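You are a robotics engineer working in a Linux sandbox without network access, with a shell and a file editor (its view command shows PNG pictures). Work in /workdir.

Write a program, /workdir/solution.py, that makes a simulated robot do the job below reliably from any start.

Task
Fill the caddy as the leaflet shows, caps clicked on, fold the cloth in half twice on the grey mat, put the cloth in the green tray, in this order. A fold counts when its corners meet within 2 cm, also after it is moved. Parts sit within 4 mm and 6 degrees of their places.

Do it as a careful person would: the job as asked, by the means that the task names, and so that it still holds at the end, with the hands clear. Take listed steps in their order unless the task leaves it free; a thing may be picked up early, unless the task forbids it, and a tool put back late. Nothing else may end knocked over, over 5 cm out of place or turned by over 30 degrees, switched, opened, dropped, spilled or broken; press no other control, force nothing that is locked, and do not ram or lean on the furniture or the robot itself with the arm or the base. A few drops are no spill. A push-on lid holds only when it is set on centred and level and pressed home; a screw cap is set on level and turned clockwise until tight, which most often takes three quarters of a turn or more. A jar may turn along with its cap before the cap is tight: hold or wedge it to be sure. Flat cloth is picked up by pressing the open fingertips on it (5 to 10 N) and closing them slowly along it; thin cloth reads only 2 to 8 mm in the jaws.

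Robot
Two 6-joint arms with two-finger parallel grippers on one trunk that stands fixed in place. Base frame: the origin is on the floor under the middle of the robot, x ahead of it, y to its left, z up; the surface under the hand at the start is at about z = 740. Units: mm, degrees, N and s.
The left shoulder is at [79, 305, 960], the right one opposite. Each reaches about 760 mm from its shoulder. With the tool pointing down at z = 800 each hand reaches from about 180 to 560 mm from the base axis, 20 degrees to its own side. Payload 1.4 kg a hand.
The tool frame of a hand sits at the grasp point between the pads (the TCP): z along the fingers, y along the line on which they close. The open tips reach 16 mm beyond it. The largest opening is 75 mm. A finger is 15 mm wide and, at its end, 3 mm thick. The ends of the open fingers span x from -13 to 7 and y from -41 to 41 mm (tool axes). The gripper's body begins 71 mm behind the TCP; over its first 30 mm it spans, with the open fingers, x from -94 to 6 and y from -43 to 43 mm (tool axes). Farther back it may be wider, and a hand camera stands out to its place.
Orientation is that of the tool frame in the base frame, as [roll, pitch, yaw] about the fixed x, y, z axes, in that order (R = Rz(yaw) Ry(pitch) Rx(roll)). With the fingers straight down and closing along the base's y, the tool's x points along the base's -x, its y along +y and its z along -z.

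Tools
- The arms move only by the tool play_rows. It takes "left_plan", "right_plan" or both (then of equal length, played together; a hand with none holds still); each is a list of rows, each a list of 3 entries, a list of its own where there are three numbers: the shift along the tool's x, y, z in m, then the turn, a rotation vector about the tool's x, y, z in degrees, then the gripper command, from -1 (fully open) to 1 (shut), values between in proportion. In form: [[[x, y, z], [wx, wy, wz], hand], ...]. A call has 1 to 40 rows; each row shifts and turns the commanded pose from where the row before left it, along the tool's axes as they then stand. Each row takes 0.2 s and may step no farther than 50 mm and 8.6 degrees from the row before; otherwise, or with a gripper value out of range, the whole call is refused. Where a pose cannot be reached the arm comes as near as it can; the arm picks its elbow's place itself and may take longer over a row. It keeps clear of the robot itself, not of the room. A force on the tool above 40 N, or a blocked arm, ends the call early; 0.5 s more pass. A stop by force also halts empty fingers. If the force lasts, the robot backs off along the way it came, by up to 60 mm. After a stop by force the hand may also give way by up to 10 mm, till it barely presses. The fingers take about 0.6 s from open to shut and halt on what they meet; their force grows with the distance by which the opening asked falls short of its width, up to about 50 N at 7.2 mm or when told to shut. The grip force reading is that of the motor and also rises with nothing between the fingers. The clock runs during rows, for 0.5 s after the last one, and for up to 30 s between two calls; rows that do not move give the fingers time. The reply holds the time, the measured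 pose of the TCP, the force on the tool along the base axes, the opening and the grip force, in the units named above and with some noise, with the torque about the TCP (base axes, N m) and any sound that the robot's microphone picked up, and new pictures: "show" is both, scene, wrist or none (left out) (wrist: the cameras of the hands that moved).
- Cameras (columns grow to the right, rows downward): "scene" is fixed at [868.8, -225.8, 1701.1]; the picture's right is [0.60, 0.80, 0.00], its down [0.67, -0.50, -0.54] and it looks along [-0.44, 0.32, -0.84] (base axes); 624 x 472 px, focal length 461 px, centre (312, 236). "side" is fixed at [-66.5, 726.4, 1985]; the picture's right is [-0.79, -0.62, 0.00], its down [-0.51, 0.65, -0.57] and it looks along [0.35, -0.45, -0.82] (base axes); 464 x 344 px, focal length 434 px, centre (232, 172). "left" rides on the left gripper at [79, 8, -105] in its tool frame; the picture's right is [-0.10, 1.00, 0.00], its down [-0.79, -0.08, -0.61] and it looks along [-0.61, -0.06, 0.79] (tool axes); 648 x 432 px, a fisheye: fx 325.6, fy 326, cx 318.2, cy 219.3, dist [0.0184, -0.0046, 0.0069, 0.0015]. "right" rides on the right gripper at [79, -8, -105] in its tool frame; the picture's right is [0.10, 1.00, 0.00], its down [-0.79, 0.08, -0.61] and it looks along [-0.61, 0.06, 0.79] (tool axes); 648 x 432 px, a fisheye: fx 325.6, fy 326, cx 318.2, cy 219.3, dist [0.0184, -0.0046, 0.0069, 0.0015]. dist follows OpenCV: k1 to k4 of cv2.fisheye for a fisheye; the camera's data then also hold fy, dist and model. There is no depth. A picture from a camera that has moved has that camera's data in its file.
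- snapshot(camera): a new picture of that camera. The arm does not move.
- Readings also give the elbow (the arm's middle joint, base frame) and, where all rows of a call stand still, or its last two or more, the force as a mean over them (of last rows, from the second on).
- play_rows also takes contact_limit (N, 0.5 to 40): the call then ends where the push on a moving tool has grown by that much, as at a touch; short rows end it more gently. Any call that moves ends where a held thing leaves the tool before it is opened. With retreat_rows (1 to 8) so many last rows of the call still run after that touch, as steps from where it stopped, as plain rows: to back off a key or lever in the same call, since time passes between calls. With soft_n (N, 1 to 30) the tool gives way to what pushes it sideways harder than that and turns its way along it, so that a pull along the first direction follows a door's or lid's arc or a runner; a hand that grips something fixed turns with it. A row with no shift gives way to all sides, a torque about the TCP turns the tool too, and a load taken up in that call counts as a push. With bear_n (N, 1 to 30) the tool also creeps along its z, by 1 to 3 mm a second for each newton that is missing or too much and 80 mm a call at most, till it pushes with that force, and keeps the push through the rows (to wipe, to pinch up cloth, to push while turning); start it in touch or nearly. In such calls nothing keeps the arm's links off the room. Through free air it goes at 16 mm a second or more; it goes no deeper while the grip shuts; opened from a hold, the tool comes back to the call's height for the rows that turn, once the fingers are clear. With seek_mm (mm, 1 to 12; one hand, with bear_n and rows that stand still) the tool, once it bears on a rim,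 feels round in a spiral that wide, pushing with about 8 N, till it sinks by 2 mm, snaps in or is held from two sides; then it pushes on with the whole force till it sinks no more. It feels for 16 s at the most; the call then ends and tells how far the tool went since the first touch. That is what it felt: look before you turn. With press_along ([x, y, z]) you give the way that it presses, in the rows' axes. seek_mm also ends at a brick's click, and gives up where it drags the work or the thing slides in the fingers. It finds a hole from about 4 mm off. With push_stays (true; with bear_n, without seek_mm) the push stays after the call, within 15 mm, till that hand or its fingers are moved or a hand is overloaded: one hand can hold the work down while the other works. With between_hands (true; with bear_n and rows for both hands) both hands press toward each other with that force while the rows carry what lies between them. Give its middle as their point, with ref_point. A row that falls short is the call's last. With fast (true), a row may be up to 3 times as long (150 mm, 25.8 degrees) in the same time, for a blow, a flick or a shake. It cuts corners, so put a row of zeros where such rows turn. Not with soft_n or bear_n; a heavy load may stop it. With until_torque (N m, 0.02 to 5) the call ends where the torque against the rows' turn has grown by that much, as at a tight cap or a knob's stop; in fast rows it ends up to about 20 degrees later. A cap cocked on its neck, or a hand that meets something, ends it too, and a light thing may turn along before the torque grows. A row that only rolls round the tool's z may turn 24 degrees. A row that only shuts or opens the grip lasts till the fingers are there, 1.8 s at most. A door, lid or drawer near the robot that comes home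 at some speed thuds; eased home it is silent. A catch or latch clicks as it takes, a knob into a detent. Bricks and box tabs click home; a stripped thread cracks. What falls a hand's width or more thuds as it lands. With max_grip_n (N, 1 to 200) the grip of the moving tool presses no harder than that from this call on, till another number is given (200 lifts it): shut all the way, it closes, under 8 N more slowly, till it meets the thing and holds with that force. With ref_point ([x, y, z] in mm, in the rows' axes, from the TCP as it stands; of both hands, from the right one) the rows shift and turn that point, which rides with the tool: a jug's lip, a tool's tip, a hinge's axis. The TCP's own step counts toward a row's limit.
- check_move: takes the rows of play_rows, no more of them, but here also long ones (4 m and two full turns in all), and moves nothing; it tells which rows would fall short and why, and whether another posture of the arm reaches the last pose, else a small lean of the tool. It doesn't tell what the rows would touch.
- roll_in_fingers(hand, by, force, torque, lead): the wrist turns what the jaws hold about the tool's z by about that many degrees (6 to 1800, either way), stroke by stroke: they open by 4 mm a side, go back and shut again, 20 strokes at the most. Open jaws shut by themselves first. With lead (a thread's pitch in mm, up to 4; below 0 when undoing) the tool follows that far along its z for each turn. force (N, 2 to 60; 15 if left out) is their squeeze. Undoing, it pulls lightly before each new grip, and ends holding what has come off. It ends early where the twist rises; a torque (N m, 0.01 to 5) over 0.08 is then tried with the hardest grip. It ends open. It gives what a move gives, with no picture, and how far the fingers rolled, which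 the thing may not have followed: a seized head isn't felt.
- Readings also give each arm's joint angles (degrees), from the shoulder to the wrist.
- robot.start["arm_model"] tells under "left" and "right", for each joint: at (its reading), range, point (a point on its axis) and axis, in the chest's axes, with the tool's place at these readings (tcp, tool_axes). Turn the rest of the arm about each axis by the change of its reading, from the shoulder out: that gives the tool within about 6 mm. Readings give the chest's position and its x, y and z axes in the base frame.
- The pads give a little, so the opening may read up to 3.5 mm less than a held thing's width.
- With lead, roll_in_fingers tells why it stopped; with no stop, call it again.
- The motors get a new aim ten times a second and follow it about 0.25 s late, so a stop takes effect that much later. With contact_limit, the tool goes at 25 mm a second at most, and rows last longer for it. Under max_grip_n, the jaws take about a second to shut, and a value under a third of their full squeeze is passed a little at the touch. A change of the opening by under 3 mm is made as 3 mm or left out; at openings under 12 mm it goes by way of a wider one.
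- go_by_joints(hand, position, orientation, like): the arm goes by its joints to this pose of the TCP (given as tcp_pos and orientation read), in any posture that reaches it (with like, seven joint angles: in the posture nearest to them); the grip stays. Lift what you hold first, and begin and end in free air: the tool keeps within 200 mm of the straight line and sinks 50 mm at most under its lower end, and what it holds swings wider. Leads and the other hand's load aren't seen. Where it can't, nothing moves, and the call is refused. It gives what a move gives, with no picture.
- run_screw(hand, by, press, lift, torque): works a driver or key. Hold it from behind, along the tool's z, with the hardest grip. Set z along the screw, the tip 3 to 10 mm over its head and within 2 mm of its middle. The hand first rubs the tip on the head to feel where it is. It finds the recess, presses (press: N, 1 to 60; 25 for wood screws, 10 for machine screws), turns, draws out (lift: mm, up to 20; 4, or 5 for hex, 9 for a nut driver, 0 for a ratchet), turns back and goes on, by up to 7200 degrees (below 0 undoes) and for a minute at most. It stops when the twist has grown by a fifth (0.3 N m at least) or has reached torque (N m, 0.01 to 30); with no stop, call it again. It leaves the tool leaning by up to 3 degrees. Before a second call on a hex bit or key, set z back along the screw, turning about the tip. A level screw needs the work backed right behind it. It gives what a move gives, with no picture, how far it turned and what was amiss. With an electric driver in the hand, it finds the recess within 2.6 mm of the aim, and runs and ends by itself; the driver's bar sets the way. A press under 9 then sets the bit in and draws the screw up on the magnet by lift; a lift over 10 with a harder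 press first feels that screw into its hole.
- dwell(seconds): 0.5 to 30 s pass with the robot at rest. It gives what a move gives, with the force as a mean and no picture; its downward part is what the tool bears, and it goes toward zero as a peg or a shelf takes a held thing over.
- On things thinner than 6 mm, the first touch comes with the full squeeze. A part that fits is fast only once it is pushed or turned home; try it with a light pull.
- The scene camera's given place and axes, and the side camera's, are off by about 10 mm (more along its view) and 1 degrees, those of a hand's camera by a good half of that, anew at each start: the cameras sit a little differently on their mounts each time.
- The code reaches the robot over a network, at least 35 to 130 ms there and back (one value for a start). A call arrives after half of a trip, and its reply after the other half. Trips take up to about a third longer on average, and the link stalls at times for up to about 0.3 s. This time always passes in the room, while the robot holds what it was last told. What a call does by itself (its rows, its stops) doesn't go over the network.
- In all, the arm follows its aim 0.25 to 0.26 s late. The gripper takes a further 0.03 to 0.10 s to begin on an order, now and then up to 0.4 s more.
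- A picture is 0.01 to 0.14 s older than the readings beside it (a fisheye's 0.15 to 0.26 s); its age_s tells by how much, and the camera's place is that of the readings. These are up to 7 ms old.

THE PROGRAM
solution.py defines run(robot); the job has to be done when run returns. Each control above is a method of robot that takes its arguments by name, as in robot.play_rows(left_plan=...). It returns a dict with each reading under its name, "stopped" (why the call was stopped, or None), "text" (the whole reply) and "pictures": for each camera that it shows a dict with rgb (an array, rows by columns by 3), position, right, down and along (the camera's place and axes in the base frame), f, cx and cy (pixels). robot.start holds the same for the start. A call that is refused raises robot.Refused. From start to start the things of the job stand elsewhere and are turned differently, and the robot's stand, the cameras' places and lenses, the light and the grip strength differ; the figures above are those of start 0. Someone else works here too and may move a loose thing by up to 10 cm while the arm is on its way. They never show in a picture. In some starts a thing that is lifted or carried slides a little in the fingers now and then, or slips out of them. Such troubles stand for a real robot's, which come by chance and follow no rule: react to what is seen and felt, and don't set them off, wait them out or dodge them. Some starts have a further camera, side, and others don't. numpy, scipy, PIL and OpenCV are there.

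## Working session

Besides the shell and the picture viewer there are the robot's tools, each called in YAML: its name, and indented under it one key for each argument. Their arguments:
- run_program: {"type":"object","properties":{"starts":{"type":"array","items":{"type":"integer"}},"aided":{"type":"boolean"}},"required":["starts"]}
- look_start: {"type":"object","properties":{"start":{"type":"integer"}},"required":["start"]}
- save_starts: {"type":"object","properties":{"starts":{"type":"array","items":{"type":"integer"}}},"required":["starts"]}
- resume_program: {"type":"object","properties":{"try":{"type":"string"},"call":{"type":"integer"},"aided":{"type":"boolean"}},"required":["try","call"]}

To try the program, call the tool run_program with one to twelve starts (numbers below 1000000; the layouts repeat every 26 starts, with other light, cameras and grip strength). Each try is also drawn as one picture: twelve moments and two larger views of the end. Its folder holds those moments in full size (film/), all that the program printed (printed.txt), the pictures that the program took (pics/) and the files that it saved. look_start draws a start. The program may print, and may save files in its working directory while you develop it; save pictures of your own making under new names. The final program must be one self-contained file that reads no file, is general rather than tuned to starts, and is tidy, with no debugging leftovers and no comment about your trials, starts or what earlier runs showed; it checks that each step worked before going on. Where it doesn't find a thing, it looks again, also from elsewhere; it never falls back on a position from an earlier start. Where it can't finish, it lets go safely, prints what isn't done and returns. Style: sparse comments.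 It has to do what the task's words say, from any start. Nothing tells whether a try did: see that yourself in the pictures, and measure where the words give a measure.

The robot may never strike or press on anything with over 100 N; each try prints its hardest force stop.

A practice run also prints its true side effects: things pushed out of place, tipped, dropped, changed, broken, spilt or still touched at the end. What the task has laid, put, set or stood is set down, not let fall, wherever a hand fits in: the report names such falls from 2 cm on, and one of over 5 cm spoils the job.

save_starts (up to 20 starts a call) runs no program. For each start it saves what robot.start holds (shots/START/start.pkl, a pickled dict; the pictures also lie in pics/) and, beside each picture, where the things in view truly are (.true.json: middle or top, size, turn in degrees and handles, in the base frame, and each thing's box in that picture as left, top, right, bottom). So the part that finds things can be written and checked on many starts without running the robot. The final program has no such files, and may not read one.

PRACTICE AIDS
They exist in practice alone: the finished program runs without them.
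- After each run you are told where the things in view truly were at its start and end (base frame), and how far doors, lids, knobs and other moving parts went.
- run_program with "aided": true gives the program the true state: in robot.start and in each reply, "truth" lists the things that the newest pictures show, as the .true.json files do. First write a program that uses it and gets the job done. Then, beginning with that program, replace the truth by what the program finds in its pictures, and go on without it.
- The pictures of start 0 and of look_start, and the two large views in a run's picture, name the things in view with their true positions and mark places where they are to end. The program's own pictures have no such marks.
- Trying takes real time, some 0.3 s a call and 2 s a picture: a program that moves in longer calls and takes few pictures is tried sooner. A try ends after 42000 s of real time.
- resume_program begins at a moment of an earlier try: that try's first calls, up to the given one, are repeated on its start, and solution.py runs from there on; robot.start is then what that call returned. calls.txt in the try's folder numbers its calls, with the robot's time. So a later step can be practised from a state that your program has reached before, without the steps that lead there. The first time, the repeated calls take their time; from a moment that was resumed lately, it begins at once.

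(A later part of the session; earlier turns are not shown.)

View /workdir/tmp/a.png

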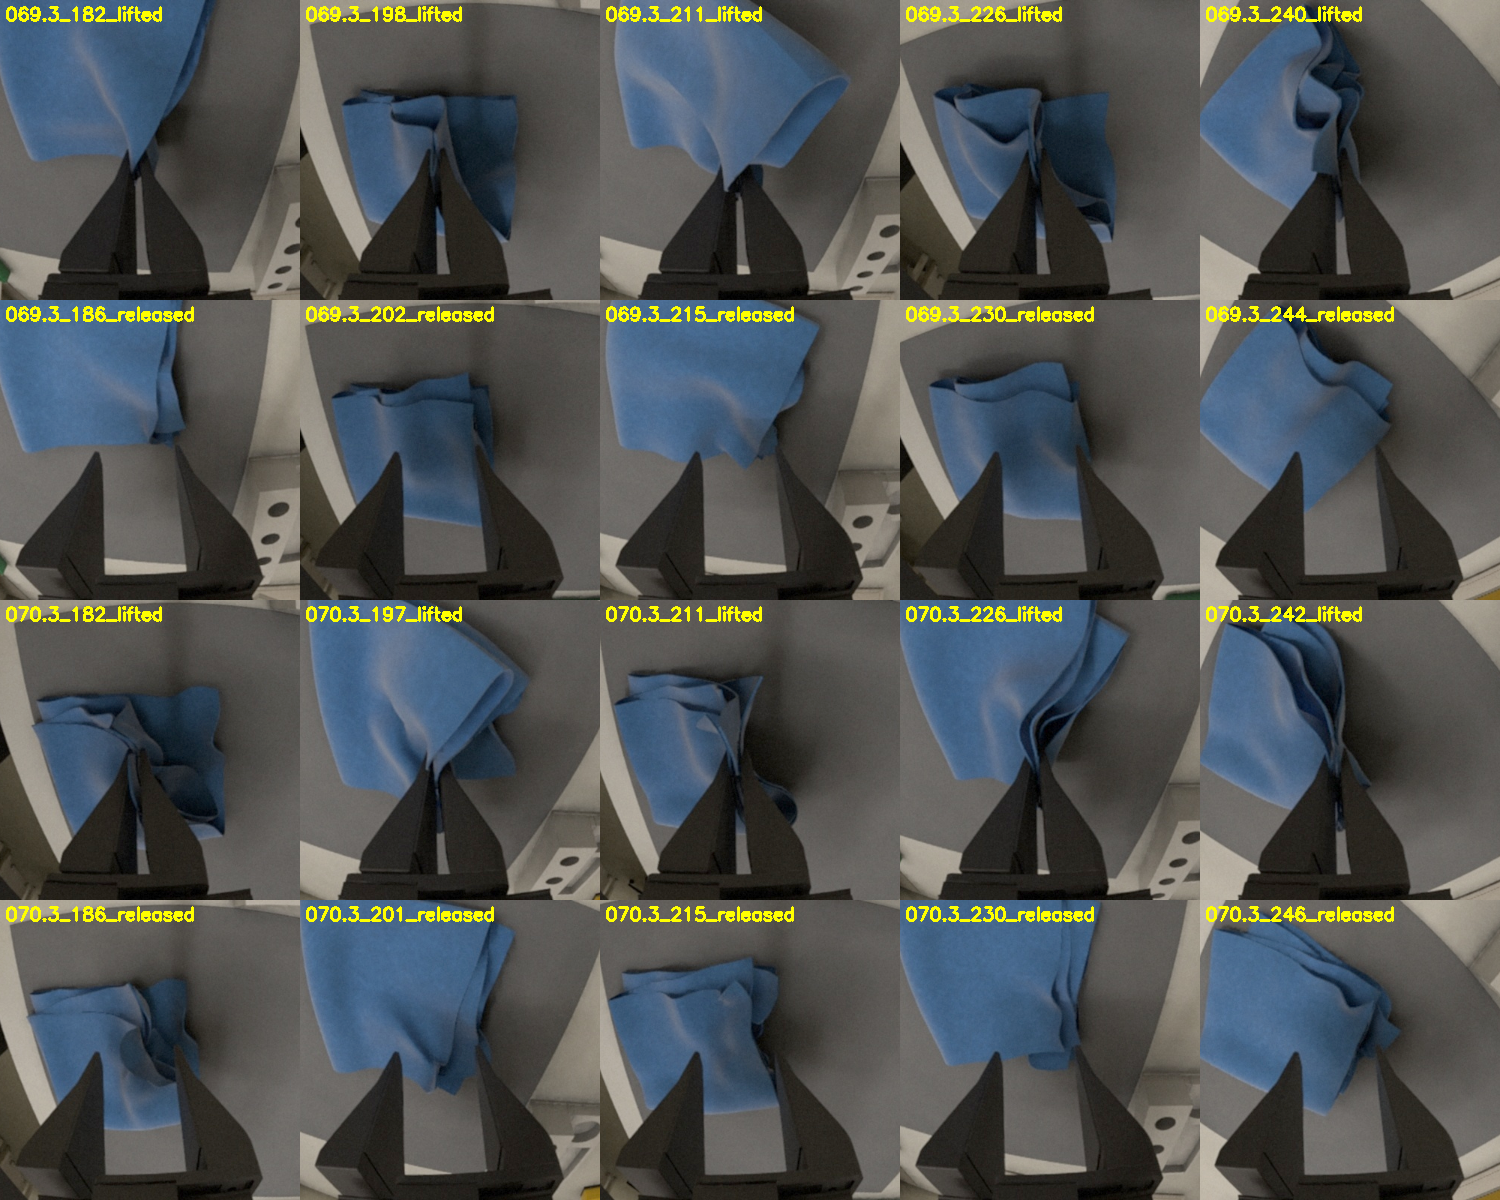

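```bash
cd /workdir && wc -l src/*.py dev/*.py
```

```text
   116 src/a_kin.py
   109 src/b_shapes.py
   130 src/c_arm.py
   178 src/d_view.py
   155 src/e_calib.py
   239 src/f_things.py
   140 src/g_motion.py
   105 src/h_survey.py
   192 src/i_plan.py
   291 src/j_hands.py
   150 src/k_caddy.py
   125 src/l_pinch.py
   162 src/m_cloth.py
    12 dev/cd1.py
    20 dev/cd2.py
    25 dev/cdbg.py
    13 dev/cgo.py
    68 dev/cl.py
    25 dev/cl1.py
    16 dev/cl10.py
    10 dev/cl11.py
    23 dev/cl12.py
    36 dev/cl13.py
    22 dev/cl14.py
    26 dev/cl2.py
    36 dev/cl3.py
    30 dev/cl4.py
    23 dev/cl5.py
    16 dev/cl6.py
    39 dev/cl7.py
    20 dev/cl8.py
    15 dev/cl9.py
    72 dev/cm.py
    40 dev/ctl1.py
    25 dev/dbg.py
     9 dev/go.py
    23 dev/probe.py
    56 dev/rec.py
    21 dev/sc.py
    18 dev/st1.py
    27 dev/st2.py
     5 dev/surv.py
    44 dev/survey1.py
  2907 total
```

```bash
cd /workdir && cat src/l_pinch.py src/m_cloth.py
```

```text
TIP = np.array([.75, 0, 16])
LEANS = range(-30, 61, 3)
HELD = .7


def fingertip(R):
    """The lowest point of the shut fingers, in the tool's axes."""
    return TIP + np.multiply.outer(np.clip(R[..., 2, 0] / .1, -1, 1), [-6.25, 0, 0])


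def level(spot, z=MAT):
    return np.r_[spot[:2], z]


def cloth_corner(views, rough, one, other, z, radius=40.):
    """Where the cloth's edges that face the two directions meet near a spot; None if that is out of sight."""
    grid = Map(rough[0] - 2 * radius, rough[0] + 2 * radius, rough[1] - 2 * radius, rough[1] + 2 * radius, 1.)
    layers = tint(grid.layers(views, z), 'cloth')
    blue = cv2.morphologyEx(np.uint8(cv2.GaussianBlur(np.float32(consensus(layers)), (0, 0), .8) > .5), cv2.MORPH_OPEN, np.ones((3, 3), np.uint8))
    _, labels, stats, _ = cv2.connectedComponentsWithStats(blue)
    if stats[1:, 4].max(initial=0) < 500:
        return None
    points = grid.spots(z)[labels == 1 + stats[1:, 4].argmax()]
    tip = points[(points @ (one + other)).argmax()]
    near = points[norm(points - tip) < 20] - tip
    corner = tip + one * np.percentile(near @ one, 99.5) + other * np.percentile(near @ other, 99.5)
    unseen = np.isnan(layers).all(0)[norm(grid.xy - corner[:2]) < 5]
    return None if unseen.any() or norm((corner - rough)[:2]) > radius else level(corner)


def blueness(view, spots):
    """The share of the spots in sight that have the cloth's colour."""
    seen = view.sees(spots)
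    return float(np.sum(tint(sample(view.colour, view.pixels(spots)), 'cloth') * seen) / max(seen.sum(), 1))


class Pincher(Filler):
    """Picks up, carries and smooths cloth."""

    def tip(self, arm):
        return (arm.tool() * Pose(TIP)).p

    def ground(self, spot):
        return MAT if np.abs(self.mat.inv().carry(spot[None])[0, :2]).max() < MAT_HALF + 2 else TABLE

    def posture(self, arm, spot, way, facing, leans=LEANS, lean=0., pitch=0., width=40., also=()):
        """A pose that brings the fingertips to a spot, closing along the way, tilted as little as reach and room allow.

        The same axes must also serve at the given shifts from the spot. Returns the pose, its lean and its pitch."""
        tilts = np.array(list(product(leans, range(-39, 52, 3))), float)
        R = turn(-tilts[:, :1] * np.cross(UP, way)) @ aim(bearing(way) + 90 * facing, tilts[:, 1])
        tools = Pose(spot - R @ TIP + 6.25 * np.abs(R[:, 2, :1]) * UP, R)
        cost = (tilts[:, 0] - lean) ** 2 + .4 * (tilts[:, 1] - pitch) ** 2
        for shift in [0 * UP, *also]:
            q = arm.joints(tools.shifted(shift))
            cost[slack(q) < 4] = np.inf
            good = np.nonzero(np.isfinite(cost))[0]
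            if len(good):
                balls = arm.balls(q[good], width)
                height = np.where(balls[..., 3] > 0, balls[..., 2] - balls[..., 3] - MAT - 15, np.inf).min(-1)
                room = np.minimum(gap(self.obstacles(arm)[1:], balls, 15), height + 5)
                cost[good] += np.where(room > 4, 3 * (15 - room) ** 2, np.inf)
        if np.isinf(cost.min()):
            raise Stuck('the cloth is out of reach')
        return tools[cost.argmin()], *tilts[cost.argmin()]

    def carry(self, vias, step=15., width=None, free=True):
        """Takes each arm straight from pose to pose, all in step, while the fingers may open to a width."""
        paths, last = {arm: [] for arm in vias}, {arm: arm.tool() for arm in vias}
        for goals in zip(*vias.values()):
            n = int(max(max(norm(goal.p - last[arm].p) / step, norm(turn_of(last[arm].R.T @ goal.R)) / 5) for arm, goal in zip(vias, goals))) + 1
            for arm, goal in zip(vias, goals):
                path = arm.joints(last[arm].toward(goal, np.arange(n + 1) / n))
                paths[arm] += list((path if slack(path).min() > -3 else np.linspace(path[0], path[-1], n + 1))[1:])
                last[arm] = goal
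        if width is None:
            self.follow({arm: np.array(path) for arm, path in paths.items()}, free)
        else:
            self.play({arm: arm.orders(path) for arm, path in paths.items()}, [arm.grip] + [jaw(opening) for opening in np.linspace(13, width, len(paths[arm]) - 1)])

    def touch(self, arm, tool, force):
        """Lowers the fingertips to a pose and presses with them."""
        point = fingertip(tool.R)
        self.glide(arm, tool.shifted(12 * UP))
        self.settle(arm, tool.p + tool.R @ point + 10 * UP, point, 1.2)
        self.nudge(arm, -10 * UP, point, free=False)
        self.play({arm: np.linspace(arm.order, self.bearing_on(arm, force, point), 4)[1:]})

    def sideways(self, arm, shift):
        """The change of the motor orders that shifts the fingertips a little."""
        return np.r_[np.linalg.solve(arm.levers(fingertip(arm.tool().R))[:, :3], shift), 0, 0, 0]

    def astride(self, arm, edge, way, facing, depth, layers, pitch=0., out=10.):
        """The pose with one fingertip outside an edge, and the other on the cloth."""
        outer, inner = self.ground(edge - out * way), self.ground(edge + depth * way) + 1.5 * layers
        spot = level(edge + way * (depth - out) / 2, (outer + inner) / 2)
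        return self.posture(arm, spot, way, facing, [np.degrees((inner - outer) / (depth + out))], 0, pitch, depth + out, [40 * UP, way * (depth + out) / 2])[0]

    def hover(self, arm, tool, width):
        self.grip([arm], width, 4, max_grip_n=200)
        self.travel(arm, arm.joints(tool.shifted(40 * UP)))

    def scoop(self, arm, tool, way, force=8., gap=0.):
        """The inner finger holds the cloth down while the outer one sweeps the edge up against it; tells whether that caught it."""
        self.touch(arm, tool, K('side', 2) * way - force * UP)
        self.fingers(arm, way)  # dev
        widths = np.r_[np.linspace(arm.opening, 13, int(arm.opening / K('rate', 6))), gap]
        orders = arm.order + np.outer(arm.opening - np.r_[widths[1:], gap], self.sideways(arm, way / 2))
        with suppress(Slipped):
            self.play({arm: np.r_[orders, orders[-1:]]}, [arm.grip] + [jaw(width) for width in widths[1:]] + [jaw(gap)])
        self.fingers(arm, way)  # dev
        arm.grasp = self.tip(arm)
        self.relax(arm)
        return arm.opening > HELD

    def smooth(self, arm, tool, way, force=5.):
        """Presses the fingertips on the cloth and spreads them: one stays, the other strokes the top layer flat."""
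        self.hover(arm, tool, 6)
        self.touch(arm, tool, -force * UP)
        t = np.arange(5) / 4
        for width in (24, 48, 72):
            orders = self.bearing_on(arm, 2 * way - force * UP, fingertip(tool.R)) + np.outer(t, self.sideways(arm, way * (width - arm.opening) / 2))
            self.play({arm: orders}, arm.grip + t * (jaw(width) - arm.grip))
        self.relax(arm)
        self.glide(arm, arm.tool().shifted(40 * UP))
SIDE, INSET, SHALLOW, DEEP = 308., 16., 28., 45.
HAND = {'left': 1, 'right': -1}
STAGGER = 7.
PEEL = [(-194, -14, 23, 15), (-143, -88, 48, 50), (-110, -108, 50, 62), (-50, -80, 46, 40), (-11, -24, 31, 12), (0, 0, 12, 0)]


class Folder(Pincher):
    """Folds the cloth and puts it into the tray."""

    def quad(self, centre, z, arms=None):
        """The corners of the cloth as it lies: near left, near right, far right, far left."""
        views, grid = [], Map(centre[0] - 350, centre[0] + 350, centre[1] - 350, centre[1] + 350, 2)
        for _ in range(6):
            with suppress(Stuck):
                views.append(self.gaze(centre, 270., arms=arms, unlike=views))
                self.crop(views[-1], centre, 'quad')  # dev
                outline, cut = cloth_outline(views, grid, z)
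                if not cut.any():
                    corners = corners_of(outline)
                    log('   sides', len(views), norm(corners - np.roll(corners, -1, 0)))  # dev
                    return np.array([level(corner) for corner in np.roll(corners, -np.argmax(corners @ [-1, 1]), 0)])
                centre = level(outline[cut].mean(0))
        raise Stuck('the cloth was not found')

    def take_corners(self, quad):
        """Each hand takes a near corner and they pull the edge between them taut; returns how much cloth is in each grip."""
        left = unit(quad[0] - quad[1])
        ahead, corners, pleats = np.cross(left, UP), dict(zip(self.arms, quad)), {}
        for attempt in range(5):
            for arm in [arm for arm in self.arms if arm not in pleats]:
                depth, outward = K('h', SHALLOW) + 4 * attempt, HAND[arm.side] * left
                place = lambda: self.astride(arm, corners[arm] - K('inset', INSET) * outward, ahead, -HAND[arm.side], depth, 1, 8)
                self.hover(arm, place(), depth + 10)
                view = self.look(arm)
                seen = cloth_corner([view], corners[arm], -ahead, outward, self.ground(corners[arm]) + 1)
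                self.tell('near ' + arm.side, seen, view)  # dev
                corners[arm] = corners[arm] if seen is None else seen
                if self.scoop(arm, place(), ahead, K('force', 9)):
                    pleats[arm] = (arm.grasp - corners[arm]) @ ahead
                else:
                    self.glide(arm, arm.tool().shifted(30 * UP))
            if len(pleats) == 2:
                down = {arm: arm.tool() for arm in self.arms}
                slack_ = max(SIDE - 2 * K('inset', INSET) + K('pull', 24) - (self.left.grasp - self.right.grasp) @ left, 0)
                self.carry({arm: [down[arm].shifted(30 * UP + 10 * ahead + HAND[arm.side] * left * shift) for shift in (0, slack_ / 2)] for arm in self.arms}, free=False)
                log('   pleats', np.array(list(pleats.values())), 'span %.0f +%.0f -> %.0f' % ((self.left.grasp - self.right.grasp) @ left, slack_, (self.tip(self.left) - self.tip(self.right)) @ left))  # dev
                self.tell('stretched')  # dev
                pleats = {arm: pleat for arm, pleat in pleats.items() if arm.opening > HELD}
                if len(pleats) == 2:
                    return pleats
                self.carry({arm: [down[arm].shifted((3 if arm in pleats else 30) * UP)] for arm in self.arms})
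        raise Stuck('a corner of the cloth could not be picked up')

    def fold_once(self):
        """Both hands take the near corners, draw the cloth to the near part of the mat and lay them on the far ones."""
        quad = self.quad(self.mat.p, MAT + 2)
        self.tell('flat', quad)  # dev
        pleats = self.take_corners(quad)
        span = norm(self.tip(self.left) - self.tip(self.right)) - K('ease', 2)
        ahead, left = self.mat.R[:, 0], self.mat.R[:, 1]
        far = self.on_mat(np.clip(440 - self.mat.p[0], -22, 0), np.clip(-.2 * self.mat.p[1] - 20, -25, 25))
        spots = lambda middle, back, up: {arm: middle + HAND[arm.side] * left * span / 2 - (back + pleats[arm]) * ahead + up * UP for arm in self.arms}
        poses = lambda *vias: {arm: [self.posture(arm, spots(*via)[arm], ahead, -HAND[arm.side], pitch=8)[0] for via in vias] for arm in self.arms}
        self.carry(poses((far, 175, 185)))
        self.tell('dragged')  # dev
        corners = {arm: far + HAND[arm.side] * left * SIDE / 2 for arm in self.arms}
        for back, up, radius in ((135, 130, 70), (65, 62, 0), (K('short', 0), 8, 25)):
            for arm in self.arms * (radius > 0):
                view = self.look(arm)
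                seen = cloth_corner([view], corners[arm], ahead, HAND[arm.side] * left, MAT + 1, radius)
                self.tell('far ' + arm.side, seen, view)  # dev
                corners[arm] = corners[arm] if seen is None else seen
            left = unit(corners[self.left] - corners[self.right])
            ahead, middle = np.cross(left, UP), sum(corners.values()) / 2 + K('stagger', STAGGER) * left
            self.carry(poses((middle, back, up)))
        for arm in self.arms:
            self.settle(arm, spots(middle, back, up)[arm], TIP, 1.5, 2)
        self.tell('laid')  # dev
        self.carry(poses((middle, back - 18, up)), 6, 36)
        self.tell('opened')  # dev
        self.carry(poses((middle, back - K('comb1', 50), up + 1), (middle, back - K('comb1', 50), 55)), 10)
        self.far = corners[self.right], corners[self.left]
        self.tell('fold1')  # dev

    def fold_again(self):
        """The right hand peels the right end over: first toward the crease, which flips the end, then out to the far left corners."""
        arm, (corner, target) = self.right, self.far
        left = unit(target - corner)
        ahead = np.cross(left, UP)
        self.park(arm)
        anchor = self.posture(self.left, target - 18 * (left + ahead) + 3 * UP, left, -1, range(-30, 31, 3), -10, width=0, also=[40 * UP])[0]
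        self.hover(self.left, anchor, 0)
        if K('anchor', 1):
            self.touch(self.left, anchor, -4 * UP)
        self.tell('anchored')  # dev
        place = lambda: self.astride(arm, corner - 14 * ahead, left, -1, DEEP, 2)
        self.hover(arm, place(), DEEP + 10)
        view = self.look(arm)
        seen = cloth_corner([view], corner, ahead, -left, MAT + 2)
        self.tell('end', seen, view)  # dev
        corner = corner if seen is None else corner + left * ((seen - corner) @ left)
        self.scoop(arm, place(), left)
        view = self.look(arm)
        self.tell('scooped %.2f' % blueness(view, corner + np.array([a * left - b * ahead + UP for a in (3, 8, 13) for b in (4, 12, 20, 28)])), None, view)  # dev
        self.relax(self.left)
        self.glide(self.left, anchor.shifted(40 * UP))
        self.park(self.left)
        self.tell('freed')  # dev
        end = target - (14 - K('dx', 5)) * ahead - ((arm.grasp - corner) @ left - K('dy', 6)) * left
        vias = [self.posture(arm, end + du * left + dv * ahead + up * UP, rot(2, yaw) @ left, -1, width=10)[0]
                for du, dv, up, yaw in PEEL + [(20, 0, 14, 0), (60, 0, K('comb', 17), 0), (60, 0, 60, 0)]]
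        self.carry({arm: vias[:6]}, K('step', 12))
        self.settle(arm, (vias[5] * Pose(TIP)).p, TIP, 1.5, 2)
        self.tell('laid')  # dev
        self.carry({arm: vias[6:7]}, 6, 40)
        self.carry({arm: vias[7:]}, 10)
        self.tell('combed', None, self.look(arm))  # dev
        if K('iron', 1):
            self.iron(target, ahead, left)

    def iron(self, corner, ahead, left):
        options = []
        for arm, facing in product(self.arms, (-1, 1)):
            with suppress(Stuck):
                spot = corner - K('back', 85) * left - 16 * ahead + 4 * UP
                tool, _, pitch = self.posture(arm, spot, left, facing, [0], width=72, also=[40 * UP, 36 * left, 36 * left + 40 * UP])
                options.append((abs(pitch) + norm(arm.joints(tool) - arm.q) / 20, arm, tool))
        if options:
            _, arm, tool = min(options, key=lambda option: option[0])
            self.park(self.other(arm))
            self.smooth(arm, tool, left)
            self.tell('ironed by ' + arm.side, None, self.look(arm))  # dev

    def stow(self):
        arm, option = self.right, K('option', 'S')
        self.find(self.tray)
        quad = self.quad(self.far[1] - 77 * (self.mat.R[:, 0] + self.mat.R[:, 1]), MAT + 6)
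        axis = self.tray.pose.R[:, np.abs(self.tray.pose.R[0, :2]).argmax()]
        ahead = unit(level(axis * np.sign(axis[0]), 0))
        k, facing, trail = {'S': (1, -1, 1), 'F': (2, -1, 1), 'N': (0, 1, -1)}[option]
        edge, way, trail = (quad[k] + quad[k + 1]) / 2, np.cross(UP, unit(quad[k + 1] - quad[k])), trail * np.cross(UP, ahead)
        end = level(self.tray.pose.p, TABLE + 4) - K('end', 44) * trail - 5 * ahead
        _, lean, pitch = self.posture(arm, end + 14 * UP, trail, facing, lean=0)
        log('   tray lean, pitch', lean, pitch)  # dev
        depth = K('deep', DEEP)
        tool = self.astride(arm, edge, way, facing, depth, 4, pitch)
        self.park(self.left)
        self.hover(arm, tool, depth + 10)
        self.tell('over', None, self.look(arm))  # dev
        self.scoop(arm, tool, way)
        self.tell('scooped', None, self.look(arm))  # dev
        grasp, high = arm.grasp, K('high', 175)
        self.carry({arm: [self.posture(arm, grasp + u * way + z * UP, way, facing, pitch=pitch, width=5)[0] for u, z in ((0, 25), (25, 90), (50, high))]})
        self.shot('hang')  # dev
        vias = [self.posture(arm, end + u * trail + z * UP, trail, facing, pitch=pitch, width=5)[0] for u, z in ((175, high), (130, 115), (55, 65), (0, 14))]
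        self.carry({arm: vias[:1]})
        self.shot('above')  # dev
        self.carry({arm: vias[1:]}, 12)
        self.shot('laid')  # dev
        self.carry({arm: [vias[-1].shifted(-15 * trail)]}, 5, 40)
        self.carry({arm: [self.posture(arm, self.tip(arm) + 70 * UP, trail, facing, pitch=pitch)[0]]})
        self.tell('stowed', None, self.look(arm))  # dev
```

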